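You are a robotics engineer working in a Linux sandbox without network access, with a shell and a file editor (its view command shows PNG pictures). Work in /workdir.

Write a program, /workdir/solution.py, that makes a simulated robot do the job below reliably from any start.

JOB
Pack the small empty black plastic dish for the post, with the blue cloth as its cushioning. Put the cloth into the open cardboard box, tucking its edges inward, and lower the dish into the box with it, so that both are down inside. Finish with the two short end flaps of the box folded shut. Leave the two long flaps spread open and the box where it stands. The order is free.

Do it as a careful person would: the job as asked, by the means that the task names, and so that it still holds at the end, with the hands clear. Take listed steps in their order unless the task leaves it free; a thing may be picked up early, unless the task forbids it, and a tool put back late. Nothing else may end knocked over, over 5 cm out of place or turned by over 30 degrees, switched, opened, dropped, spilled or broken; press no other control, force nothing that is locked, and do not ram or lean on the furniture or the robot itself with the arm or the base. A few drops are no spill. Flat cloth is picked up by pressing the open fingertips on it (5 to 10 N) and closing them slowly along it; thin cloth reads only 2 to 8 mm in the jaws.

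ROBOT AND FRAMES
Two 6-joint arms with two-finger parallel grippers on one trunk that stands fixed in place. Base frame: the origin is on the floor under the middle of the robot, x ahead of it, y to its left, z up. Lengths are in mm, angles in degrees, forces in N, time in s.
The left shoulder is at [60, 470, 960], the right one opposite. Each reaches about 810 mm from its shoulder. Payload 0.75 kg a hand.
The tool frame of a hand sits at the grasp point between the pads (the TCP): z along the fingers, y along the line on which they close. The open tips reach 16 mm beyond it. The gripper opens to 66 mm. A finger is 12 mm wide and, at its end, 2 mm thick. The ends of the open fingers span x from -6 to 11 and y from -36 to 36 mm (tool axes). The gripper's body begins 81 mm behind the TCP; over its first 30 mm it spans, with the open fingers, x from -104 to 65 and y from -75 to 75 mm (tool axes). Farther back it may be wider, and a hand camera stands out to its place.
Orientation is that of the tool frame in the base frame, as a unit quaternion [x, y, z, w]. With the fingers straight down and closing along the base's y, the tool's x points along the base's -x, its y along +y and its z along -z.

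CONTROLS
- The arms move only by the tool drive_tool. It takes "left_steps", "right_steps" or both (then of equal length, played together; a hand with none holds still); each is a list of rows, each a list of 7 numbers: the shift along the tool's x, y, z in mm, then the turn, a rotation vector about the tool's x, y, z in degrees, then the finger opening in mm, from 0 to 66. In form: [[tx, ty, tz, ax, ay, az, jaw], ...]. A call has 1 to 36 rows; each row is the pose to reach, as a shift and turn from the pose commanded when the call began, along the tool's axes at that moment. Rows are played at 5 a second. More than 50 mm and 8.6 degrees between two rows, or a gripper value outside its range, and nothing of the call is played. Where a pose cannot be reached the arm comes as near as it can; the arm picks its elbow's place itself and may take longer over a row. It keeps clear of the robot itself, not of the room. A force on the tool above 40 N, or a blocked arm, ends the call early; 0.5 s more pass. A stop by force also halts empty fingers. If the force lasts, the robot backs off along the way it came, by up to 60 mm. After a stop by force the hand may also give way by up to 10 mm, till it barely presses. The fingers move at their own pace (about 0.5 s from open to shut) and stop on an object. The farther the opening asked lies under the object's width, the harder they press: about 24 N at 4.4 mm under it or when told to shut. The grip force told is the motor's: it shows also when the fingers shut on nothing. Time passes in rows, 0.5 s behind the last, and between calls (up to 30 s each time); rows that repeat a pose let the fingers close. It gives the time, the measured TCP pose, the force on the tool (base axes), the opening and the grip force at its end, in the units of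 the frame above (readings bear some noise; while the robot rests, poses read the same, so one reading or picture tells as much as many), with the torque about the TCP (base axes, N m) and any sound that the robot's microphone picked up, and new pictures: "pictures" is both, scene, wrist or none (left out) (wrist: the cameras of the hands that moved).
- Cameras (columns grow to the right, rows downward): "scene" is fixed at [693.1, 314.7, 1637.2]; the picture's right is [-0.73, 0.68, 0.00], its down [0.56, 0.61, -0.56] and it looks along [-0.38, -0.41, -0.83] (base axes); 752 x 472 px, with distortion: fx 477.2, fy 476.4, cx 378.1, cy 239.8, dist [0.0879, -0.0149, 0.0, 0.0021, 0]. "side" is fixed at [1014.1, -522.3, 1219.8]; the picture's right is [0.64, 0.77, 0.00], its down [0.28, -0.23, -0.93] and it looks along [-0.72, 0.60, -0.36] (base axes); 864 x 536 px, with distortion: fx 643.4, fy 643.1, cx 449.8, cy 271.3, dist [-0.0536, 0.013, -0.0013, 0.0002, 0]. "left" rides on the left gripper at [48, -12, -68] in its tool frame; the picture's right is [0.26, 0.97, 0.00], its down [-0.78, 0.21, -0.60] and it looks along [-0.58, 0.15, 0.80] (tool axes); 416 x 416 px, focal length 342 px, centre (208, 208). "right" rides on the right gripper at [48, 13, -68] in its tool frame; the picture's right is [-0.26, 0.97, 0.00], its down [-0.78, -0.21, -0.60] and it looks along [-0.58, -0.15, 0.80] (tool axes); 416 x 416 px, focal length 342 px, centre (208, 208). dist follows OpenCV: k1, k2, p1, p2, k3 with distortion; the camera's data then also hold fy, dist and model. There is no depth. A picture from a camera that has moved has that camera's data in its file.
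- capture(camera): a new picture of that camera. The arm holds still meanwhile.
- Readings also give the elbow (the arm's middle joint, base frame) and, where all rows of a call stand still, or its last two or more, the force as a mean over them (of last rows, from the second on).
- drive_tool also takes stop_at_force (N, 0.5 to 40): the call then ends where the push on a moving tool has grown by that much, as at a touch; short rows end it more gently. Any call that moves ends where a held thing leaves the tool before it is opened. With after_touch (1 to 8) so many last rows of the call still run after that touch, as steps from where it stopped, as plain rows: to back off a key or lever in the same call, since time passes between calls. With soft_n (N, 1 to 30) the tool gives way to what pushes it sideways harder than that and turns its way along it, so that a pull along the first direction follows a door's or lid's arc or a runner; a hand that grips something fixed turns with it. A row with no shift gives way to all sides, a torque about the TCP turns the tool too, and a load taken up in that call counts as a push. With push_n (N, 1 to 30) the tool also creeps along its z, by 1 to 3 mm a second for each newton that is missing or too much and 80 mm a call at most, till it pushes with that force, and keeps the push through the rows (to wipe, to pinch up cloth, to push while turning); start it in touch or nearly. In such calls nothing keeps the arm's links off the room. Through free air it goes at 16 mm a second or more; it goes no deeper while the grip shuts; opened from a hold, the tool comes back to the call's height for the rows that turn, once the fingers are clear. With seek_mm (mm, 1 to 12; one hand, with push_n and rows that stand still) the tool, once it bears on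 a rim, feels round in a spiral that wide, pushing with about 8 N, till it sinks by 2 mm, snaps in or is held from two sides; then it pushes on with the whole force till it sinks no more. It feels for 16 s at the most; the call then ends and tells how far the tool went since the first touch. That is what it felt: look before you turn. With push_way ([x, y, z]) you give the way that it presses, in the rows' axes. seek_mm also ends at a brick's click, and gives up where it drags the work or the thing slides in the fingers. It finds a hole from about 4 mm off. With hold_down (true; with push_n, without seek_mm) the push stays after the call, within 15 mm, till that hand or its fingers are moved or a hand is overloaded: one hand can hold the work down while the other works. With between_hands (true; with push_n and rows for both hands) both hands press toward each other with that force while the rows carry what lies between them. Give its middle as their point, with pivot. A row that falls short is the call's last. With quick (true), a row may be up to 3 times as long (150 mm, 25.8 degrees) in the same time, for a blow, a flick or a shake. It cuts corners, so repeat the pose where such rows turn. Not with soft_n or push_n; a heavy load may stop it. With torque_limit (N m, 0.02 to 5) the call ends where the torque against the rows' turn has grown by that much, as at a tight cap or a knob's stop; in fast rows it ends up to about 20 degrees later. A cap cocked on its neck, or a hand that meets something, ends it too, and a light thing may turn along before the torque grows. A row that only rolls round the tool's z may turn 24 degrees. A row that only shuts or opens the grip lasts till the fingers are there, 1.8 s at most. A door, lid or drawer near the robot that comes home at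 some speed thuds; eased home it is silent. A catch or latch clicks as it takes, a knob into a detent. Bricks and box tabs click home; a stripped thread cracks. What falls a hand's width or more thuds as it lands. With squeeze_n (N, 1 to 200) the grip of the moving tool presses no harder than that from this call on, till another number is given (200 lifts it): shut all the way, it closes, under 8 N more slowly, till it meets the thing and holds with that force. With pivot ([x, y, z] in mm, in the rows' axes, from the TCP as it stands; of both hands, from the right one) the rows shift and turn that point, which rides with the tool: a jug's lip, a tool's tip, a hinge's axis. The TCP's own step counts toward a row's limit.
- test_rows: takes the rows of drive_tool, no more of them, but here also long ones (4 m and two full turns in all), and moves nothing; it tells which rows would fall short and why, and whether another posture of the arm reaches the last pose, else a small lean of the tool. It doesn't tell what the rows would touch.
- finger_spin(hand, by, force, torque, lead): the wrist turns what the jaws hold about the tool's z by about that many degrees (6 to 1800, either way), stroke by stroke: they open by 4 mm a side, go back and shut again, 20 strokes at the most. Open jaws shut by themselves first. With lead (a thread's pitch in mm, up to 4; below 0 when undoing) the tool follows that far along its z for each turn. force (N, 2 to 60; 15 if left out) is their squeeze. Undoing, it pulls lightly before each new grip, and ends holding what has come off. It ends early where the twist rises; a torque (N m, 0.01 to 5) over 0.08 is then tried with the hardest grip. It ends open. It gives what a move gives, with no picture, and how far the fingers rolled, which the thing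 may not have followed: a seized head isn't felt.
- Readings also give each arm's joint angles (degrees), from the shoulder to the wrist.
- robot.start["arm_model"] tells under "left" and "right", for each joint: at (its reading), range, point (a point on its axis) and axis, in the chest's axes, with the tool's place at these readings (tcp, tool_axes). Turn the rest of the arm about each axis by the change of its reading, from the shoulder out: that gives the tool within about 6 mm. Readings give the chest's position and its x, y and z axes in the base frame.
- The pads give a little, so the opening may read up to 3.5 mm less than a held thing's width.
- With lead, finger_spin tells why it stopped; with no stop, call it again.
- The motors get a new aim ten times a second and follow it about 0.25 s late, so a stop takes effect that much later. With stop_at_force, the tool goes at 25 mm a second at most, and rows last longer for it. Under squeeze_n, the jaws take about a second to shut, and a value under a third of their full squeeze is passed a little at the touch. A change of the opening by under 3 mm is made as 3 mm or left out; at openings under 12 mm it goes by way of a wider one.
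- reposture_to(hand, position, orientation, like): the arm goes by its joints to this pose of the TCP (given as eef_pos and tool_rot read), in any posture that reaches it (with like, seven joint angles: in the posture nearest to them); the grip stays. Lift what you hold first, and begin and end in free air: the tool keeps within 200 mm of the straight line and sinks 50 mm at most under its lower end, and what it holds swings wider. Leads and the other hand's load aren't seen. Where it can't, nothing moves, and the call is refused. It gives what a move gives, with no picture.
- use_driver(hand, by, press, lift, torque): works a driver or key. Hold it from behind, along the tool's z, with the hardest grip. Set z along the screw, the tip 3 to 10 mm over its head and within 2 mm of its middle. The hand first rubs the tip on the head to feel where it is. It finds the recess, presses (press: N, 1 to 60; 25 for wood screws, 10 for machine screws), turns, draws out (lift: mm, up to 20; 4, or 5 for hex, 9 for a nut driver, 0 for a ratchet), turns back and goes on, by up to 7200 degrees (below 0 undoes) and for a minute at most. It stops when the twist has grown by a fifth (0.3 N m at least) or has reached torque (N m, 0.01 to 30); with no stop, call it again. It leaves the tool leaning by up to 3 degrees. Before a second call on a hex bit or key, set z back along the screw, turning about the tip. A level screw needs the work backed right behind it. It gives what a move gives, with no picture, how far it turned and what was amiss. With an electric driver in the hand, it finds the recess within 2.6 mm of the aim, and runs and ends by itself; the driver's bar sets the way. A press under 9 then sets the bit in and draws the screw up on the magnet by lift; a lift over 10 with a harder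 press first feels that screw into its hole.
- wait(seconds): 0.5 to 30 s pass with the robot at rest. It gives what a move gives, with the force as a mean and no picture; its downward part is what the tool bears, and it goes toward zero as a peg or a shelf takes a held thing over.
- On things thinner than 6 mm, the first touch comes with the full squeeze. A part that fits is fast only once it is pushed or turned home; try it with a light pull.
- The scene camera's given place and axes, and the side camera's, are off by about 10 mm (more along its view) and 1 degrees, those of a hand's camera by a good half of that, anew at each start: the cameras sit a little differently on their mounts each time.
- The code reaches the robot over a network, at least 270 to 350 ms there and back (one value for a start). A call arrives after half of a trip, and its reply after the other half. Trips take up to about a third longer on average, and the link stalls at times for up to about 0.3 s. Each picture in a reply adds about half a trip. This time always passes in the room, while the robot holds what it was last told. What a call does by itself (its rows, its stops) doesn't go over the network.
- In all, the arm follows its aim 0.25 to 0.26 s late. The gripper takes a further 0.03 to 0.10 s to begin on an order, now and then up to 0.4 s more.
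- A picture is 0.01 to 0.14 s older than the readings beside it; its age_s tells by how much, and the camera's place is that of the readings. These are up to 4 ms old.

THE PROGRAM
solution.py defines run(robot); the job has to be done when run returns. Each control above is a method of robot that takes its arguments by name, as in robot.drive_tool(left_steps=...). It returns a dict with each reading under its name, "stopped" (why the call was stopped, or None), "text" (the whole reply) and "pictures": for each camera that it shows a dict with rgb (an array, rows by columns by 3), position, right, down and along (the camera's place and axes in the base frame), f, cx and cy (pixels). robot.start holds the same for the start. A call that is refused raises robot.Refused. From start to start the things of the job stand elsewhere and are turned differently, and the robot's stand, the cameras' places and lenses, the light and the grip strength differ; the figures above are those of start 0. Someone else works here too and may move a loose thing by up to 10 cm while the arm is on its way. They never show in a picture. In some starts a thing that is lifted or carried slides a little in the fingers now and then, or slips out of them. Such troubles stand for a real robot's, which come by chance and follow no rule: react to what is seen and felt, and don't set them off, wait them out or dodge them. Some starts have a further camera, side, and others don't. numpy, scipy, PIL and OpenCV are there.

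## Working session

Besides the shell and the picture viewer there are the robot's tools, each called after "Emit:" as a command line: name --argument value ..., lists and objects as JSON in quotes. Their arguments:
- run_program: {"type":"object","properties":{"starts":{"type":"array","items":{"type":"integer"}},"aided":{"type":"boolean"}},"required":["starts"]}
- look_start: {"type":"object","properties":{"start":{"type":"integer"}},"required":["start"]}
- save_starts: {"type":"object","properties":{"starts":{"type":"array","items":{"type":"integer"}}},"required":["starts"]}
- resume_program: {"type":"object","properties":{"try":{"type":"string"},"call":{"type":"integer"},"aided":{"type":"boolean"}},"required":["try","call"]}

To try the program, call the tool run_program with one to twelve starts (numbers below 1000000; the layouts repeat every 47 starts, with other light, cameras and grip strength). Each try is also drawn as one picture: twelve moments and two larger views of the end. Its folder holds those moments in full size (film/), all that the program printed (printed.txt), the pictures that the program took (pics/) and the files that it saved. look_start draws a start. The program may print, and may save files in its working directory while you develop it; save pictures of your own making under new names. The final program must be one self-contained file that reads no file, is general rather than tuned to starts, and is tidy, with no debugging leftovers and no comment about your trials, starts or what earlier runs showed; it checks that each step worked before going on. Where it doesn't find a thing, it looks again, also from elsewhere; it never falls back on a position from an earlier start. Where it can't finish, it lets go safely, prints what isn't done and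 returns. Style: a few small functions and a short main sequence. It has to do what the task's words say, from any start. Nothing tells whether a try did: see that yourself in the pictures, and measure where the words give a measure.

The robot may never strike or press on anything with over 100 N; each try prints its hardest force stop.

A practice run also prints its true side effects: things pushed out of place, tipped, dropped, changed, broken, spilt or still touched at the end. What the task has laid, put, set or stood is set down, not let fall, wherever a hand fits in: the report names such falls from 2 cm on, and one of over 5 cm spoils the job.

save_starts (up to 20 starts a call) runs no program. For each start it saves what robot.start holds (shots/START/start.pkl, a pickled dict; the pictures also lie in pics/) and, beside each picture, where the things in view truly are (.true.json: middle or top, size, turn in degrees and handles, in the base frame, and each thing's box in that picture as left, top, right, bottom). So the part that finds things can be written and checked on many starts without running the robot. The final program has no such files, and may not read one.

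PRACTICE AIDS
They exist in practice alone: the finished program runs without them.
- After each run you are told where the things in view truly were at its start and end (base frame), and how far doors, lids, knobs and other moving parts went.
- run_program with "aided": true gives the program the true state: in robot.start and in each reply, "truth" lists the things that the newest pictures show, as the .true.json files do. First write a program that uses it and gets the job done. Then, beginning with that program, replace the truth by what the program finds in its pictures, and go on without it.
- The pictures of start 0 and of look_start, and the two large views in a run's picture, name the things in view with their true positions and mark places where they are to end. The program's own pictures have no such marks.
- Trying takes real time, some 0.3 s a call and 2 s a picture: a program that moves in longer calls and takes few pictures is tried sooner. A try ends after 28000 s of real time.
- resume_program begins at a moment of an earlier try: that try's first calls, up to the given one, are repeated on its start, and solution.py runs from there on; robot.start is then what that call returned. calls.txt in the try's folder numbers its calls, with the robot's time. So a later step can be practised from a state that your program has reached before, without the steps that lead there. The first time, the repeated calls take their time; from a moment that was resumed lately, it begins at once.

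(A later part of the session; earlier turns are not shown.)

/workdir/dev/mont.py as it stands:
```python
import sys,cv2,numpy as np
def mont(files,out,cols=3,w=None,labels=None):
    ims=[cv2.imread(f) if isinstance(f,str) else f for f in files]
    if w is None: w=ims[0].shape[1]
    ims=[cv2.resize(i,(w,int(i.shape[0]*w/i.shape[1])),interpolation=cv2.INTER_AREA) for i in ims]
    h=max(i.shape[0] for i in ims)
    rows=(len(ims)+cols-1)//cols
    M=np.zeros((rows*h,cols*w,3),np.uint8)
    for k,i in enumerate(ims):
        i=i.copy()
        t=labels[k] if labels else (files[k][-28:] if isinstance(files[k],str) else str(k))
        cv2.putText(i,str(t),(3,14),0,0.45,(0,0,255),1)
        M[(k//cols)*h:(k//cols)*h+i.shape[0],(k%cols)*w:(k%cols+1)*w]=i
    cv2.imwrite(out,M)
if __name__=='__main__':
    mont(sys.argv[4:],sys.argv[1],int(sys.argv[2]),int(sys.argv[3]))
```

View /workdir/dev/beds.png

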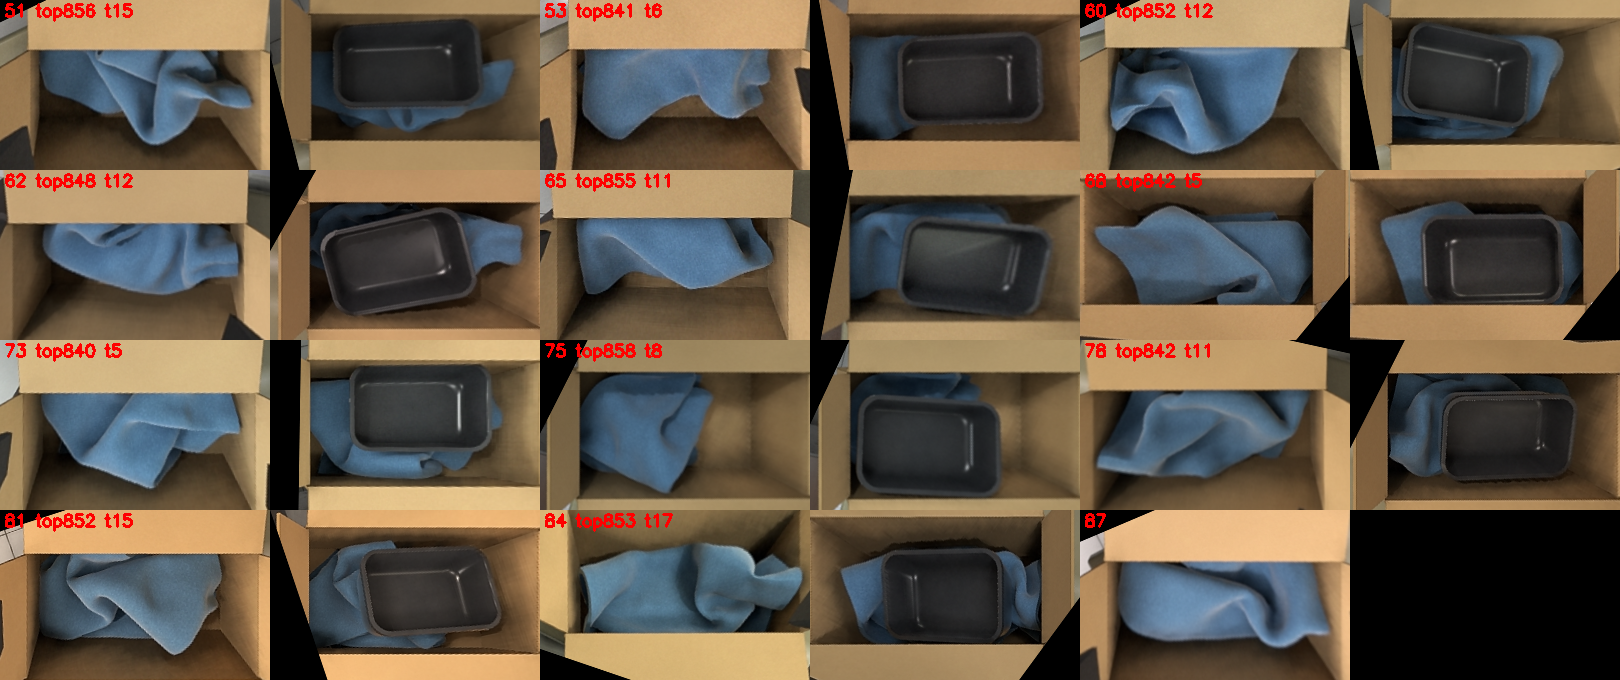

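```bash
cd /workdir; python3 dev/mont.py dev/m.png 4 330 runs/021_start87/pics/045_left.png runs/021_start65/pics/045_left.png runs/021_start65/pics/064_left.png $(ls runs/021_start60/pics/*_left.png | sed -n 4p); grep -v '^$' runs/021_start60/printed.txt | sed -n '/plan left/,/#43/p' | cut -c1-210 | head -24;  grep -v '^$' runs/021_start75/printed.txt | sed -n '/#37 /,/#51/p' | cut -c1-210
```

```text
   plan left {'pinch': '[540. 149. 794.] 9', 'seated': '[397. -10. 822.] 6'}
#28 r cross<travel t=69/339 at=[ 280. -410. 1098.] err=[ 3.4  0.5 -2.7] F=[10.  3.  6.] jaw=66.1/0.0 
#29 l cross<travel t=72/343 at=[ 327.   49. 1065.] err=[0.8 2.8 2.3] F=[-12.  20. -11.] jaw=66.1/0.1 
   match 030_left 9x4 score=0.73 at=[410.3 -25.4] yaw=26
   fit 030_left at=[406.4 -27.9] yaw=25.3 error=[-12.8  -1.4   0.1] share=0.95
      TRUE box [417.0, -32.0, 804.0] -152.0 0 flaps [-30.1, -30.1, -80.0, -80.0] ('dish', [595.0, 116.0, 780.0], '[-226.6  -47.1   19. ]', 15.0, 0, [761.0, 799.0]) ('cloth', '[19.3  2.2 33. ]', 853.0, '[[-32, -
#31 l cross<travel t=76/349 at=[499. 146. 975.] err=[-0.2 -3.1 -0.1] F=[-16.  12.  -5.] jaw=66.1/0.1 
   match 032_left 1x40 score=0.78 at=[582. 114.] yaw=43
   fit 032_left at=[588.9 113.4] yaw=40.6 error=[-10.9  -1.4  -0.2] share=0.91
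      TRUE box [417.0, -32.0, 804.0] -152.0 0 flaps [-30.1, -30.1, -80.0, -80.0] ('dish', [595.0, 116.0, 780.0], '[-226.6  -47.1   19. ]', 15.0, 0, [761.0, 799.0]) ('cloth', '[19.3  2.2 33. ]', 853.0, '[[-32, -
   plan left {'pinch': '[633. 151. 794.] 24', 'seated': '[451. -10. 829.] 18'}
#33 l cross<travel t=83/359 at=[620. 170. 855.] err=[-2.1  3.6 -3.4] F=[ 4. -2.  6.] jaw=66.1/0.0 
   match 034_left 1x40 score=0.71 at=[576.1 129.5] yaw=41
#35 l move<lower_dish t=85/362 at=[620. 167. 805.] err=[ 0.3 -0.6  1.9] F=[-19.  10.   3.] jaw=43.7/0.0 
#36 l grip<lower_dish t=86/363 at=[620. 167. 805.] err=[ 2.4 -1.9  3.2] F=[-14.   7.   4.] jaw=2.2/32.6 
#37 l move<lower_dish t=88/366 at=[638. 176. 840.] err=[ 1.4 -1.3  1.7] F=[-27.  12.  -1.] jaw=1.7/33.2 
#38 l cross<travel t=92/371 at=[451. -10. 965.] err=[ 2.3 -1.7  1.4] F=[-14.  18.  -6.] jaw=1.7/33.0 
#39 l move<lower_dish t=95/387 at=[451. -10. 840.] err=[-2.4 -0.   4.7] F=[ 3. -3.  9.] jaw=2.2/32.9 
#40 l grip<release t=96/396 at=[451. -10. 840.] err=[-3.5  0.8 -1.8] F=[ 1. -1.  4.] jaw=14.3/0.1 
      TRUE box [417.0, -32.0, 804.0] -152.0 0 flaps [-30.1, -30.1, -80.0, -80.0] ('dish', [387.0, -42.0, 818.0], '[31.2 -5.3 57. ]', -7.0, 12, [785.0, 852.0]) ('cloth', '[17.5  0.9 24. ]', 810.0, '[[-32, -22, 1
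#42 l move<release t=99/400 at=[444.   1. 938.] err=[ 0.8 -1.4  3.4] F=[ 0. -1. -8.] jaw=14.3/0.0 
      TRUE box [417.0, -32.0, 804.0] -152.0 0 flaps [-30.1, -30.1, -80.0, -80.0] ('dish', [387.0, -42.0, 818.0], '[31.2 -5.3 57. ]', -7.0, 12, [785.0, 852.0]) ('cloth', '[17.5  0.9 24. ]', 810.0, '[[-32, -22, 1
#44 l cross<travel t=103/405 at=[ 280.  410. 1101.] err=[-3.2 -1.9  2.9] F=[10. -4.  5.] jaw=66.1/0.0 
#45 r cross<travel t=106/408 at=[ 328.  -90. 1081.] err=[-0.9 -0.7  0.3] F=[-11. -16.  -9.] jaw=66.1/0.1 
#37 r cross<travel t=104/284 at=[ 242. -237. 1079.] err=[ 1.  0. -2.] F=[ 8. 11.  6.] jaw=65.7/0.1 
   match 038_right 9x4 score=0.84 at=[ 323.9 -182.5] yaw=60
   fit 038_right at=[ 324.7 -181.6] yaw=60.0 error=[-6.1  1.6  5.7] share=0.89
      TRUE box [320.0, -169.0, 804.0] 60.0 0 flaps [-30.0, -48.0, -80.0, -80.0] ('dish', [486.0, -16.0, 780.0], '[215.5 -67.3  19. ]', 78.0, 0, [761.0, 799.0]) ('cloth', '[-26.2  -4.7  35. ]', 851.0, '[[-60, -1
#39 r cross<travel t=108/290 at=[420. -61. 966.] err=[-0.8 -2.1  0.8] F=[-18. -22.  -8.] jaw=65.7/0.1 
   match 040_right 1x40 score=0.87 at=[483. -21.] yaw=137
   fit 040_right at=[484.4 -23.7] yaw=139.2 error=[-5.5  1.6  5.6] share=0.84
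      TRUE box [320.0, -169.0, 804.0] 60.0 0 flaps [-30.0, -48.0, -80.0, -80.0] ('dish', [486.0, -16.0, 780.0], '[215.5 -67.3  19. ]', 78.0, 0, [761.0, 799.0]) ('cloth', '[-26.2  -4.7  35. ]', 851.0, '[[-60, -1
   plan right {'pinch': '[441.  14. 794.] 13', 'seated': '[ 351. -139.  829.] 7'}
#41 r cross<travel t=113/298 at=[428.  12. 853.] err=[-0.2 -2.  -2.6] F=[3. 5. 6.] jaw=65.7/0.0 
   match 042_right 1x40 score=0.76 at=[483.  -9.] yaw=139
#43 r move<lower_dish t=116/301 at=[439.  29. 799.] err=[ 0.1  2.  -1.8] F=[-2. -3.  4.] jaw=44.1/0.0 
#44 r grip<lower_dish t=117/302 at=[439.  29. 799.] err=[ 0.5  2.2 -2.2] F=[0. 2. 5.] jaw=1.7/33.2 
#45 r move<lower_dish t=119/305 at=[439.  29. 834.] err=[2.  2.8 3. ] F=[10. 15. -5.] jaw=1.7/32.7 
#46 r cross<travel t=123/310 at=[ 351. -139.  960.] err=[-0.5  2.7 -0.9] F=[11. 15. -0.] jaw=1.7/32.4 
#47 r move<lower_dish t=126/329 at=[ 351. -139.  835.] err=[0.4 0.4 5.5] F=[ 0.  1. 10.] jaw=2.5/33.0 
#48 r grip<release t=128/340 at=[ 351. -139.  835.] err=[-0.4 -2.1 -0.6] F=[1. 2. 4.] jaw=14.4/0.0 
      TRUE box [325.0, -169.0, 804.0] 58.0 0 flaps [-30.1, -48.1, -80.0, -80.0] ('dish', [317.0, -202.0, 832.0], '[-32.2 -10.7  71. ]', -3.0, 8, [806.0, 858.0]) ('cloth', '[-27.2  -1.7  27. ]', 832.0, '[[-60, -
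#50 r move<release t=130/344 at=[ 345. -138.  934.] err=[1.  0.2 0. ] F=[ -0.  -3. -10.] jaw=14.4/0.0 
      TRUE box [325.0, -169.0, 804.0] 58.0 0 flaps [-30.1, -48.1, -80.0, -80.0] ('dish', [317.0, -202.0, 832.0], '[-32.2 -10.7  71. ]', -3.0, 8, [806.0, 858.0]) ('cloth', '[-27.2  -1.7  27. ]', 832.0, '[[-60, -
#52 r cross<travel t=134/349 at=[ 242. -238. 1078.] err=[-0.4  0.9  1.5] F=[ 7. 10.  3.] jaw=65.9/0.0 
   match 053_right 9x4 score=0.83 at=[ 330.  -180.8] yaw=57
   fit 053_right at=[ 330.6 -181.2] yaw=57.5 error=[-6.7  1.7  5.5] share=0.87
      TRUE box [325.0, -169.0, 804.0] 58.0 0 flaps [-30.1, -48.1, -80.0, -80.0] ('dish', [317.0, -202.0, 832.0], '[-32.2 -10.7  71. ]', -3.0, 8, [806.0, 858.0]) ('cloth', '[-27.2  -1.7  27. ]', 832.0, '[[-60, -
   share 0.53
#54 r cross<travel t=138/353 at=[ 247. -236. 1079.] err=[ 0.5 -0.9  2. ] F=[ -8. -10. -10.] jaw=65.9/0.0 
   match 055_right 9x4 score=0.84 at=[ 329.9 -183.1] yaw=57
   fit 055_right at=[ 329.6 -182.2] yaw=57.6 error=[-5.9  1.6  5.6] share=0.92
      TRUE box [325.0, -169.0, 804.0] 58.0 0 flaps [-30.1, -48.1, -80.0, -80.0] ('dish', [317.0, -202.0, 832.0], '[-32.2 -10.7  71. ]', -3.0, 8, [806.0, 858.0]) ('cloth', '[-27.2  -1.7  27. ]', 832.0, '[[-60, -
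   plan right {'middle': '[ 322. -215.  838.] 0'}
#56 r cross<travel t=141/358 at=[ 322. -215.  954.] err=[-2.5 -0.7 -0.9] F=[1. 3. 7.] jaw=0.0/26.3 
#57 r move<settle t=144/360 at=[ 322. -215.  844.] err=[ 2.4  1.3 -0.6] F=[2. 3. 6.] jaw=0.0/25.3 
      TRUE box [325.0, -169.0, 804.0] 58.0 0 flaps [-30.1, -48.1, -80.0, -80.0] ('dish', [317.0, -202.0, 832.0], '[-32.2 -10.7  71. ]', -3.0, 8, [806.0, 858.0]) ('cloth', '[-27.2  -1.7  27. ]', 832.0, '[[-60, -
   TEXT ["right joints allow a turn about the tool's z of: [180.0, -170.0]"]
#59 r press<settle t=148/401 at=[ 322. -215.  844.] err=[  3.9   3.  -35.2] F=[-1. -1. 18.] jaw=0.0/25.6 
      TRUE box [325.0, -169.0, 804.0] 58.0 0 flaps [-30.1, -48.1, -80.0, -80.0] ('dish', [319.0, -206.0, 810.0], '[-34.6 -14.5  49. ]', 1.0, 10, [779.0, 841.0]) ('cloth', '[-26.4  -1.2  19. ]', 832.0, '[[-60, -
#61 r move<settle t=152/419 at=[ 322. -215.  954.] err=[-0.4 -0.5 -8.1] F=[-0. -1. -9.] jaw=0.0/25.8 
      TRUE box [325.0, -169.0, 804.0] 58.0 0 flaps [-30.1, -48.1, -80.0, -80.0] ('dish', [317.0, -205.0, 829.0], '[-34.8 -12.3  68. ]', 0.0, 5, [805.0, 853.0]) ('cloth', '[-26.4  -1.2  26. ]', 832.0, '[[-60, -1
   plan right {'astride': '[ 266. -283.  879.] 0', 'turned': '[ 287. -249.  871.] 41'}
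#63 r cross<travel t=155/423 at=[ 206. -294. 1079.] err=[ 0.2  0.8 -4.9] F=[  1.   0. -10.] jaw=65.9/0.0 
   match 064_right 9x4 score=0.84 at=[ 330.2 -186.5] yaw=57
   fit 064_right at=[ 325.4 -182.9] yaw=56.8 error=[1.6 1.8 7.4] share=0.81
      TRUE box [325.0, -169.0, 804.0] 58.0 0 flaps [-30.1, -48.1, -80.0, -80.0] ('dish', [317.0, -205.0, 829.0], '[-34.8 -12.3  68. ]', 0.0, 5, [805.0, 853.0]) ('cloth', '[-26.4  -1.2  26. ]', 832.0, '[[-60, -1
   flap 0 expected -30.0 reads -18
   plan right {'astride': '[ 264. -277.  879.] 0', 'turned': '[ 282. -249.  871.] 42'}
#65 r cross<travel t=160/430 at=[ 264. -277.  931.] err=[-1.9 -2.1  3.1] F=[1. 2. 8.] jaw=65.9/0.1 
#66 r move<fold_flap t=162/432 at=[ 264. -277.  877.] err=[ 2.1  0.9 -1.4] F=[1. 2. 8.] jaw=65.9/0.0 
#67 r move<fold_flap t=164/443 at=[ 270. -267.  877.] err=[ 3.5  1.4 -0.8] F=[ -8. -12.   2.] jaw=3.2/5.2 
#68 r move<fold_flap t=167/457 at=[ 287. -242.  869.] err=[ 4.1  0.5 -2.2] F=[ -9. -14.   4.] jaw=3.2/5.4 
#69 r grip<fold_flap t=168/463 at=[ 287. -242.  869.] err=[ 3.2  1.7 -3.1] F=[ -9. -11.   3.] jaw=20.3/0.1 
#70 r move<fold_flap t=170/465 at=[ 306. -213.  917.] err=[ 3.3  2.1 -4.6] F=[-11. -15.  -1.] jaw=20.3/0.1 
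#71 r cross<travel t=173/468 at=[ 286. -243.  936.] err=[ 1.2 -0.2 -3.9] F=[10. 12.  1.] jaw=0.0/24.8 
#72 r move<fold_flap t=176/472 at=[ 294. -232.  864.] err=[0.5 2.  2.2] F=[-2. -3. 10.] jaw=0.0/24.1 
   TEXT ["right joints allow a turn about the tool's z of: [80.0, -260.0]"]
#73 r press<fold_flap t=178/476 at=[ 294. -232.  864.] err=[0.7 2.3 2.2] F=[-2. -4.  8.] jaw=0.0/24.7 
#74 r move<fold_flap t=179/483 at=[ 294. -232.  932.] err=[ 2.1 -0.7 -2.9] F=[ -2.  -1. -10.] jaw=0.0/24.9 
#75 r cross<travel t=182/487 at=[ 202. -295. 1071.] err=[ 2.7  2.5 -0.4] F=[  2.   0. -11.] jaw=65.9/0.1 
   match 076_right 9x4 score=0.69 at=[ 332.5 -183.5] yaw=-129
   fit 076_right at=[ 337.8 -180.8] yaw=51.7 error=[-6.9  2.5  5.9] share=0.92
      TRUE box [331.0, -171.0, 804.0] 52.0 0 flaps [90.0, -48.6, -80.0, -80.0] ('dish', [317.0, -208.0, 829.0], '[-37.8 -11.7  68. ]', 1.0, 6, [803.0, 854.0]) ('cloth', '[-27.2  -0.9  26. ]', 832.0, '[[-58, -16
   flap 0 expected 90.0 reads 86
   plan right {'astride': '[415. -89. 879.] 12', 'turned': '[ 390. -121.  871.] 43'}
#77 r cross<travel t=187/493 at=[ 298. -181. 1080.] err=[ 0.3 -1.7 -0.6] F=[-10. -13. -10.] jaw=65.9/0.0 
   match 078_right 9x4 score=0.78 at=[ 334.5 -178.3] yaw=54
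   fit 078_right at=[ 336.9 -181.4] yaw=51.8 error=[-8.5  1.9  4.6] share=0.87
      TRUE box [331.0, -171.0, 804.0] 52.0 0 flaps [90.0, -48.6, -80.0, -80.0] ('dish', [317.0, -208.0, 829.0], '[-37.8 -11.7  68. ]', 1.0, 6, [803.0, 854.0]) ('cloth', '[-27.2  -0.9  26. ]', 832.0, '[[-58, -16
   flap 180 expected -30.0 reads -48
   plan right {'astride': '[420. -82. 873.] 16', 'turned': '[ 390. -121.  871.] 42'}
#79 r cross<travel t=192/500 at=[427. -74. 935.] err=[-3.5 -1.7 -2.2] F=[0. 0. 4.] jaw=65.9/0.0 
#80 r move<fold_flap t=194/502 at=[420. -82. 882.] err=[-1.1 -1.  -3.8] F=[7. 6. 6.] jaw=65.9/0.0 
#81 r move<fold_flap t=197/511 at=[406. -99. 886.] err=[-0.7  0.2 -3. ] F=[21. 22.  0.] jaw=1.7/32.8 
#82 r move<fold_flap t=200/540 at=[ 390. -117.  879.] err=[-0.6  1.3 -0.4] F=[13. 10. -0.] jaw=1.7/32.8 
#83 r grip<fold_flap t=202/552 at=[ 390. -117.  879.] err=[0.6 0.9 0.6] F=[12.  9. -6.] jaw=19.8/0.1 
#84 r move<fold_flap t=204/553 at=[ 368. -144.  928.] err=[0.6 1.8 1.9] F=[10. 10. -5.] jaw=19.8/0.0 
#85 r cross<travel t=207/557 at=[ 389. -118.  946.] err=[ 0.8  1.  -0.4] F=[-14. -14.  -4.] jaw=0.0/26.0 
#86 r move<fold_flap t=209/562 at=[ 380. -129.  874.] err=[-0.  -1.2 -0.4] F=[3. 3. 6.] jaw=0.0/25.8 
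   TEXT ["right joints allow a turn about the tool's z of: [100.0, -250.0]"]
#87 r press<fold_flap t=211/564 at=[ 380. -129.  874.] err=[-0.7 -1.8 -7.6] F=[5. 4. 7.] jaw=0.0/25.4 
#88 r move<fold_flap t=213/566 at=[ 380. -129.  942.] err=[3.1 2.8 1.9] F=[-2. -2. -9.] jaw=0.0/25.5 
#89 r cross<travel t=216/570 at=[ 297. -181. 1081.] err=[1.9 1.1 0.6] F=[ -0.  -2. -10.] jaw=65.7/0.2 
   match 090_right 9x4 score=0.79 at=[ 354.1 -176.1] yaw=46
   fit 090_right at=[ 347.4 -177.7] yaw=45.3 error=[-6.5  1.9  5.9] share=0.90
      TRUE box [346.0, -166.0, 804.0] 46.0 0 flaps [87.6, 47.5, -80.0, -80.0] ('dish', [329.0, -200.0, 829.0], '[-36.3 -11.4  68. ]', 2.0, 8, [800.0, 858.0]) ('cloth', '[-23.4  -1.7  26. ]', 831.0, '[[-55, -17,
   flap 180 expected 90.0 reads 32
Trouble: a short flap is not shut
#91 r cross<travel t=221/575 at=[ 280. -410. 1096.] err=[ 1.3 -0.6 -0.1] F=[10.  5.  7.] jaw=65.7/0.1 
   plan right {'astride': '[ 302. -223.  879.] 0', 'turned': '[ 291. -234.  871.] 41'}
#92 r cross<travel t=223/578 at=[ 213. -281. 1079.] err=[-1.9 -0.3  3. ] F=[ -6. -10.  -8.] jaw=65.7/0.1 
   match 093_right 9x4 score=0.78 at=[ 347.2 -183. ] yaw=46
   fit 093_right at=[ 355.6 -180.2] yaw=45.6 error=[-8.1  1.9  5.1] share=0.87
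      TRUE box [346.0, -166.0, 804.0] 46.0 0 flaps [87.6, 47.5, -80.0, -80.0] ('dish', [329.0, -200.0, 829.0], '[-36.3 -11.4  68. ]', 2.0, 8, [800.0, 858.0]) ('cloth', '[-23.4  -1.7  26. ]', 831.0, '[[-55, -17,
   flap 0 expected 86 reads 84
   plan right {'astride': '[ 416. -125.  878.] 14', 'turned': '[ 415. -126.  871.] 43'}
#94 r cross<travel t=228/584 at=[ 320. -182. 1081.] err=[ 0.2 -0.9 -3.2] F=[-11. -13. -10.] jaw=65.7/0.0 
   match 095_right 9x4 score=0.79 at=[ 350.2 -176.2] yaw=46
   fit 095_right at=[ 353.2 -174.9] yaw=45.3 error=[-8.8  2.2  4.4] share=0.81
      TRUE box [346.0, -166.0, 804.0] 46.0 0 flaps [87.6, 47.5, -80.0, -80.0] ('dish', [329.0, -200.0, 829.0], '[-36.3 -11.4  68. ]', 2.0, 8, [800.0, 858.0]) ('cloth', '[-23.4  -1.7  26. ]', 831.0, '[[-55, -17,
   flap 180 expected 32 reads 50
   plan right {'astride': '[ 407. -126.  878.] 14', 'turned': '[ 413. -120.  871.] 41'}
#96 r cross<travel t=233/591 at=[ 413. -120.  946.] err=[ 0.3 -0.5  1.3] F=[4. 3. 7.] jaw=0.0/26.2 
#97 r move<fold_flap t=236/594 at=[ 403. -130.  874.] err=[-0.3  0.7 -1.6] F=[8. 8. 3.] jaw=0.0/26.0 
   TEXT ["right joints allow a turn about the tool's z of: [90.0, -250.0]"]
#98 r press<fold_flap t=238/596 at=[ 403. -130.  874.] err=[ 0.8  1.7 -8. ] F=[5. 4. 6.] jaw=0.0/25.9 
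#99 r move<fold_flap t=239/598 at=[ 403. -130.  942.] err=[ 0.7  0.2 -6.4] F=[-2. -2. -9.] jaw=0.0/25.6 
#100 r cross<travel t=243/602 at=[ 318. -177. 1081.] err=[ 1.1  1.1 -6.3] F=[9. 8. 1.] jaw=65.9/0.1 
   match 101_right 9x4 score=0.80 at=[ 350. -176.] yaw=46
   fit 101_right at=[ 348.6 -177.8] yaw=45.4 error=[-7.3  1.8  5.3] share=0.86
      TRUE box [346.0, -166.0, 804.0] 46.0 0 flaps [87.6, 81.0, -80.0, -80.0] ('dish', [329.0, -200.0, 829.0], '[-36.3 -11.4  68. ]', 2.0, 8, [800.0, 858.0]) ('cloth', '[-23.4  -1.7  26. ]', 831.0, '[[-55, -17,
   flap 180 expected 90.0 reads 82
Trouble: a short flap is not shut
#102 r cross<travel t=247/608 at=[ 280. -410. 1097.] err=[ 1.7 -0.5  1.8] F=[10.  4.  6.] jaw=65.9/0.1 
   plan right {'astride': '[ 304. -223.  879.] 0', 'turned': '[ 293. -234.  871.] 41'}
#103 r cross<travel t=249/610 at=[ 214. -281. 1080.] err=[-0.9 -2.5 -0.2] F=[-5. -7. -6.] jaw=65.9/0.2 
   match 104_right 9x4 score=0.83 at=[ 350.9 -182.5] yaw=46
   fit 104_right at=[ 354.3 -182.1] yaw=45.6 error=[-6.2  1.6  5.4] share=0.96
      TRUE box [346.0, -166.0, 804.0] 46.0 0 flaps [87.6, 81.0, -80.0, -80.0] ('dish', [329.0, -200.0, 829.0], '[-36.3 -11.4  68. ]', 2.0, 8, [800.0, 858.0]) ('cloth', '[-23.4  -1.7  26. ]', 831.0, '[[-55, -17,
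   flap 0 expected 84 reads 84
   plan right {'astride': '[ 402. -139.  878.] 14', 'turned': '[ 413. -129.  870.] 45'}
#105 r cross<travel t=254/615 at=[ 318. -183. 1079.] err=[ 1.3  2.6 -2.5] F=[-11. -13. -11.] jaw=65.9/0.1 
   match 106_right 9x4 score=0.80 at=[ 349.4 -176.5] yaw=46
   fit 106_right at=[ 347.6 -177.1] yaw=45.5 error=[-6.9  1.9  5.5] share=0.99
      TRUE box [346.0, -166.0, 804.0] 46.0 0 flaps [87.6, 81.0, -80.0, -80.0] ('dish', [329.0, -200.0, 829.0], '[-36.3 -11.4  68. ]', 2.0, 8, [800.0, 858.0]) ('cloth', '[-23.4  -1.7  26. ]', 831.0, '[[-55, -17,
   flap 180 expected 82 reads 82
   plan right {'astride': '[ 390. -129.  879.] 14', 'turned': '[ 402. -117.  872.] 40'}
#107 r cross<travel t=259/622 at=[ 402. -117.  944.] err=[-2.2 -2.   1. ] F=[3. 4. 6.] jaw=0.0/22.5 
#108 r move<fold_flap t=262/625 at=[ 392. -127.  872.] err=[ 0.5  0.4 -0.2] F=[3. 4. 6.] jaw=0.0/22.6 
   TEXT ["right joints allow a turn about the tool's z of: [240.0, -100.0]"]
#109 r press<fold_flap t=264/627 at=[ 392. -127.  872.] err=[ 0.9  0.3 -2.2] F=[ 4.  6. 10.] jaw=0.0/23.4 
#110 r move<fold_flap t=266/631 at=[ 392. -127.  940.] err=[ 0.5 -0.3 -4. ] F=[-1. -3. -9.] jaw=0.0/22.5 
#111 r cross<travel t=269/635 at=[ 313. -180. 1080.] err=[-0.9  0.1 -4.6] F=[ 0.  2. -7.] jaw=65.9/0.2 
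   match 112_right 9x4 score=0.80 at=[ 347. -176.] yaw=46
   fit 112_right at=[ 347.5 -177.8] yaw=45.6 error=[-7.2  1.8  5.6] share=0.98
      TRUE box [346.0, -167.0, 804.0] 46.0 0 flaps [87.6, 90.0, -80.0, -80.0] ('dish', [329.0, -200.0, 829.0], '[-35.5 -10.7  68. ]', 2.0, 8, [800.0, 858.0]) ('cloth', '[-23.4  -1.7  26. ]', 831.0, '[[-55, -17,
   flap 180 expected 90.0 reads 90
#113 r cross<travel t=273/640 at=[ 280. -410. 1097.] err=[ 0.8 -1.1 -0.4] F=[11.  6.  7.] jaw=65.9/0.1 
Packed.
```

View /workdir/dev/m.png

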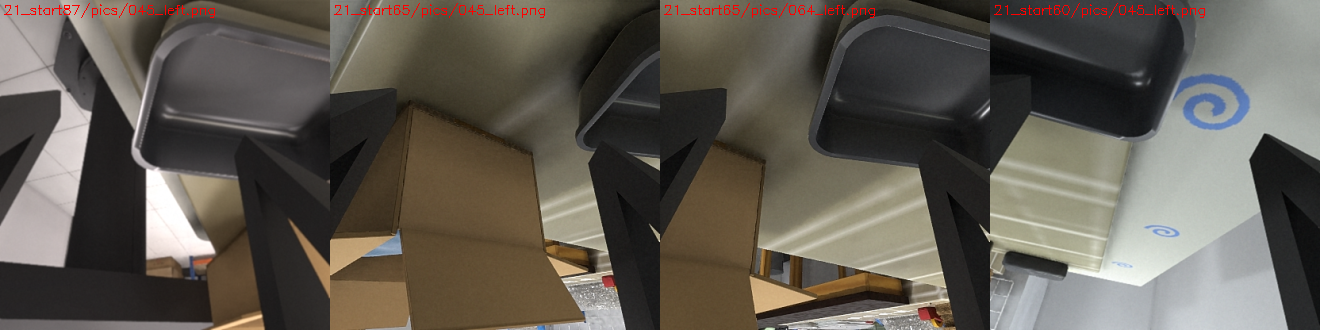

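```bash
cd /workdir; cat dev/build.sh; wc -l src/*; cat src/p1.py src/p2.py
```

```text
#!/bin/bash
# usage: build.sh [extra files...]
cd /workdir && cat src/p1.py src/p2.py src/p2b.py src/p3.py src/p4.py src/p5.py "$@" > solution.py && python3 -m py_compile solution.py && wc -l solution.py
  137 src/p1.py
  126 src/p2.py
  114 src/p2b.py
  188 src/p3.py
  132 src/p4.py
  236 src/p5.py
  933 total
"""Pack the cloth and the dish into the cardboard box and fold its short flaps shut.

Lengths are in mm and angles in degrees. A pose is a 4 x 4 matrix.
"""
from contextlib import suppress
from functools import lru_cache, partial
from itertools import product

import cv2
import numpy as np
from numpy.linalg import inv, norm
from scipy.optimize import least_squares
from scipy.spatial import ConvexHull
from scipy.spatial.transform import Rotation

X, Y, Z = np.eye(3)
TABLE = 761.0                                   # height of the work top
TRAVEL = TABLE + 220                            # an empty hand clears everything here
BOX_X, BOX_Y, FLOOR, RIM = 101.0, 55.0, 6.0, 86.0   # inside of the box, from its foot
FLAP, FLAP_OPEN, FLAP_SHUT = 54.5, -30.0, 90.0  # length and angles from upright
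DISH_X, DISH_Y, DISH_Z, TAPER = 61.0, 39.0, 38.0, 10.0
CLOTH = 260.0                                   # its side
SHOULDERS = {"left": np.array([60.0, 470.0, 960.0]), "right": np.array([60.0, -470.0, 960.0])}
UPPER_ARM, FOREARM, HAND = 305.9, 300.0, 199.7
STRETCH = 583.0                                 # farthest from shoulder to wrist
TIP, WIDE = 16.0, 66.0                          # fingertips beyond the TCP, full opening


class Mishap(Exception):
    """Something went wrong that another attempt may put right."""


# Geometry

def shift(x=0.0, y=0.0, z=0.0):
    pose = np.eye(4)
    pose[:3, 3] = x, y, z
    return pose


def turn(axis, angle=1.0):
    pose = np.eye(4)
    pose[:3, :3] = cv2.Rodrigues(np.radians(np.multiply(axis, float(angle))))[0]
    return pose


def turn_vector(pose):
    return Rotation.from_matrix(pose[:3, :3]).as_rotvec(degrees=True)


def turned_in_place(pose, vector):
    return shift(*pose[:3, 3]) @ turn(vector) @ shift(*-pose[:3, 3]) @ pose


def on_table(x, y, yaw=0.0):
    return shift(x, y, TABLE) @ turn(Z, yaw)


def apply(pose, points):
    return np.asarray(points) @ pose[:3, :3].T + pose[:3, 3]


def bearing(vector):
    return np.degrees(np.arctan2(vector[1], vector[0]))


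DOWN = turn(Y, 180)                             # fingers straight down


# Shapes, each a list of convex point sets in the thing's own frame

def rectangle(x0, x1, y0, y1, z=0.0):
    return np.array([(x0, y0, z), (x1, y0, z), (x1, y1, z), (x0, y1, z)], float)


def hinge(side):
    """Frame of a flap's hinge (side 0 or 180: short, 90 or 270: long): y along it, x into the box, z up."""
    return turn(Z, side) @ shift(-BOX_Y if side % 180 else -BOX_X, 0, RIM)


def flap_plate(frame, angle, half_width):
    return apply(frame @ turn(Y, angle - 90), rectangle(0, FLAP, -half_width, half_width))


def box_plates(flaps):
    """Long flaps, short flaps at their angles (None leaves one out), walls and floor."""
    floor = rectangle(-BOX_X, BOX_X, -BOX_Y, BOX_Y, FLOOR)
    top = floor + (RIM - FLOOR) * Z
    longs = [flap_plate(hinge(side) @ shift(z=3), -80, BOX_X + 2) for side in (90, 270)]
    shorts = [flap_plate(hinge(end), angle, BOX_Y - 1) for end, angle in flaps.items() if angle is not None]
    walls = [(floor[i - 1], floor[i], top[i], top[i - 1]) for i in range(4)]
    return np.array(longs + shorts + walls + [floor])


def rounded(half_x, half_y, radius, z):
    angles = np.radians([quarter + a for quarter in (0, 90, 180, 270) for a in (1, 23, 45, 67, 89)])
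    arc = np.c_[np.cos(angles), np.sin(angles)]
    return np.c_[np.sign(arc) * (half_x - radius, half_y - radius) + radius * arc, np.full(len(arc), z)]


OPENING = [rectangle(-BOX_X, BOX_X, -BOX_Y, BOX_Y, RIM)]
DISH_SHAPE = [np.r_[rounded(DISH_X, DISH_Y, 16, DISH_Z), rounded(DISH_X - 8, DISH_Y - 8, 10, 0)]]
DISH_FLOOR = [rounded(DISH_X - 14, DISH_Y - 14, 8, 0)]      # glossy, so not always dark


def hand_shape(jaw):
    """Fingers, gripper body, both hand cameras and wrist, each between two rectangles."""
    parts = []
    for side in (1, -1):
        inner = side * jaw / 2
        root = rectangle(-18, 29, inner, inner + side * 24, -45)
        parts += [(rectangle(-4, 8, inner, inner + side * 3, TIP), root), (root, root - 34 * Z)]
    for outline, front, back in (((-22, 27, -75, 75), -79, -100), ((30, 66, -30, 30), -60, -100),
                                 ((-112, -25, -27, 27), -90, -135), ((-35, 35, -35, 35), -98, -222)):
        parts.append((rectangle(*outline, front), rectangle(*outline, back)))
    return [np.concatenate(part) for part in parts]


def along(start, end, spacing):
    return np.linspace(start, end, int(norm(end - start) / spacing) + 2)


def dotted(plates):
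    """Points all over some rectangular plates."""
    return np.concatenate([along(p, p + d - a, 8) for a, b, _, d in plates for p in along(a, b, 8)])


@lru_cache(maxsize=None)
def hand_planes(jaw):
    return np.array([ConvexHull(part).equations for part in hand_shape(jaw)]), np.concatenate(hand_shape(jaw))


def room(pose, jaw, obstacles):
    """How far the hand keeps from the obstacle points and from the table; negative in a collision."""
    planes, corners = hand_planes(jaw)
    gaps = planes[..., :3] @ apply(inv(pose), obstacles).T + planes[..., 3:]
    return min(gaps.max(axis=1).min(), apply(pose, corners[corners[:, 2] < 0])[:, 2].min() - TABLE)


# Seeing

CELL = 3.0
GRID = np.stack(np.broadcast_arrays(np.arange(90, 1000, CELL)[:, None], np.arange(-750, 750, CELL), TABLE), -1)
REACH = np.min([norm((GRID - shoulder)[..., :2], axis=2) for shoulder in SHOULDERS.values()], axis=0)


class View:
    """One picture, with the robot masked out, its colours balanced, and a view from above."""

    def __init__(self, picture, robot_shape):
        self.pose = shift(*picture["position"])
        axes = np.transpose([picture["right"], picture["down"], picture["along"]])
        self.pose[:3, :3] = Rotation.from_matrix(axes).as_matrix()
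        self.focal = np.array([picture["f"], picture.get("fy", picture["f"])])
        self.centre = np.array([picture["cx"], picture["cy"]]) - 0.5
        self.lens = picture.get("dist", np.zeros(5))
        logs = np.log(cv2.GaussianBlur(picture["rgb"].astype(np.float32), (0, 0), 1) + 10)
        self.light = logs.mean(axis=2)
        robot = self.silhouette(robot_shape) > 0
        self.free = 1 - cv2.dilate(np.uint8(robot), np.ones((31, 31)))
        grey = robot & (self.light <= np.median(self.light[robot])) if robot.any() else self.free > 0
        self.warmth = logs[..., 0] - logs[..., 2]
        self.warmth -= np.median(self.warmth[grey])

    def project(self, points, pose=None):
        """Pixels of these points; those behind the camera land far outside the picture."""
        local = apply(inv(self.pose if pose is None else pose), points)
        x, y = np.moveaxis(local[..., :2] / np.maximum(local[..., 2:], 1), -1, 0)
        k1, k2, p1, p2 = self.lens[:4]
        r2 = np.minimum(x * x + y * y, 1.5)
        gain = 1 + k1 * r2 + k2 * r2 * r2
        bent = np.stack([x * gain + 2 * p1 * x * y + p2 * (r2 + 2 * x * x),
                         y * gain + 2 * p2 * x * y + p1 * (r2 + 2 * y * y)], -1)
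        return np.where(local[..., 2:] > 1, np.clip(bent * self.focal + self.centre, -9999, 9999), -9999)

    def silhouette(self, shape):
        outlines = [self.project(part) for part in shape]
        return filled(self.light.shape, [pixels for pixels in outlines if (pixels > -9999).all()])

    def hide(self, shape):
        self.free = self.free * (1 - self.silhouette(shape))

    def sample(self, image, points):
        pixels = self.project(points).astype(np.float32)
        return cv2.remap(image.astype(np.float32), pixels, None, cv2.INTER_LINEAR)

    def from_above(self, image):
        """The image thrown on the table's cells, as far as the camera sees them steeply enough."""
        eye = self.pose[:3, 3]
        return self.sample(image, GRID) * (norm((GRID - eye)[..., :2], axis=2) < 2.5 * (eye[2] - TABLE))

    def card(self):
        return np.clip((self.warmth - 0.25) / 0.2, 0, 1)

    def blue(self):
        return np.clip((-self.warmth - 0.15) / 0.2, 0, 1)

    def dark(self):
        bright = np.percentile(self.light, 80)
        return np.clip((bright - 0.2 - self.light) / 0.7, 0, 1) * np.clip(1.5 - np.abs(self.warmth) / 0.15, 0, 1)


def filled(size, outlines):
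    mask = np.zeros(size, np.uint8)
    for outline in outlines:
        cv2.fillConvexPoly(mask, cv2.convexHull(np.int32(np.round(outline * 8))), 1, shift=3)
    return mask


def stencil(view, shape, hollow, pose):
    """The shape less its hollow, as the camera throws it on the table, and a ring around it."""
    eye = view.pose[:3, 3]

    def thrown(part):
        rays = apply(pose, part) - eye
        return (eye + rays * (TABLE - eye[2]) / rays[:, 2:] - pose[:3, 3])[:, 1::-1] / CELL

    half = int(min(np.abs(thrown(np.concatenate(shape))).max(), 200)) + 8
    body, hole = (filled((2 * half + 1,) * 2, [thrown(part) + half for part in parts]) for parts in (shape, hollow))
    ring = cv2.dilate(body, cv2.getStructuringElement(cv2.MORPH_ELLIPSE, (13, 13))) - body
    return body * (1 - hole), ring


def agreement(colour, seen, masks):
    """For each place: how clearly the colour fills the first mask and not the second (up to 1)."""
    stats = []
    for mask in masks:
        weight, total, squares = (cv2.filter2D(seen * colour ** power, -1, np.float32(mask) / max(mask.sum(), 1),
                                               borderType=cv2.BORDER_CONSTANT) for power in range(3))
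        weight = np.maximum(weight, 1e-3)
        stats.append((weight, total / weight, np.maximum(squares / weight - (total / weight) ** 2, 0)))
    (seen_in, mean_in, spread_in), (seen_out, mean_out, spread_out) = stats
    step = (mean_in - mean_out) / 2
    coverage = np.minimum(seen_in, seen_out)
    return step / np.sqrt(step ** 2 + (spread_in + spread_out) / 2 + 0.03) * np.minimum(coverage * 3, coverage ** 0.15)


def match(view, colour, shape, hollow, allowed, yaw=None):
    """Best score and pose for a shape of this colour; allowed weighs the cells of the table."""
    top, seen = view.from_above(colour), view.from_above(view.free)
    eye, points = view.pose[:3, 3], np.concatenate(shape)
    scale = (eye[2] - TABLE) / (eye[2] - TABLE - 0.7 * points[:, 2].max())
    lump = cv2.GaussianBlur(top * seen, (0, 0), norm(points[:, :2], axis=1).max() / CELL / 2) * allowed
    spot, score = GRID[np.unravel_index(lump.argmax(), lump.shape)][:2], 0.0
    for turns in (range(0, 180, 20), range(0, 180, 12), range(-6, 7, 3)) if yaw is None else [[0]] * 4:
        found = []
        for angle in np.add(turns, yaw or 0):
            scores = allowed * agreement(top, seen, stencil(view, shape, hollow, on_table(*spot, angle)))
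            found.append((scores.max(), angle, *GRID[np.unravel_index(scores.argmax(), scores.shape)][:2]))
        score, yaw, *place = max(found)
        spot = spot + (place - spot) / scale
    return score, on_table(*spot, yaw)


def largest_blob(mask, thinnest):
    solid = cv2.morphologyEx(np.uint8(mask), cv2.MORPH_OPEN, np.ones((thinnest, thinnest)))
    _, labels, stats, _ = cv2.connectedComponentsWithStats(solid)
    return (labels == np.r_[0, stats[1:, cv2.CC_STAT_AREA]].argmax()) & (solid > 0)


def blue_patch(view):
    """The cells of the table that the cloth covers."""
    return largest_blob((view.from_above(view.blue() * view.free) > 0.5) & (REACH < 980), 7)
```

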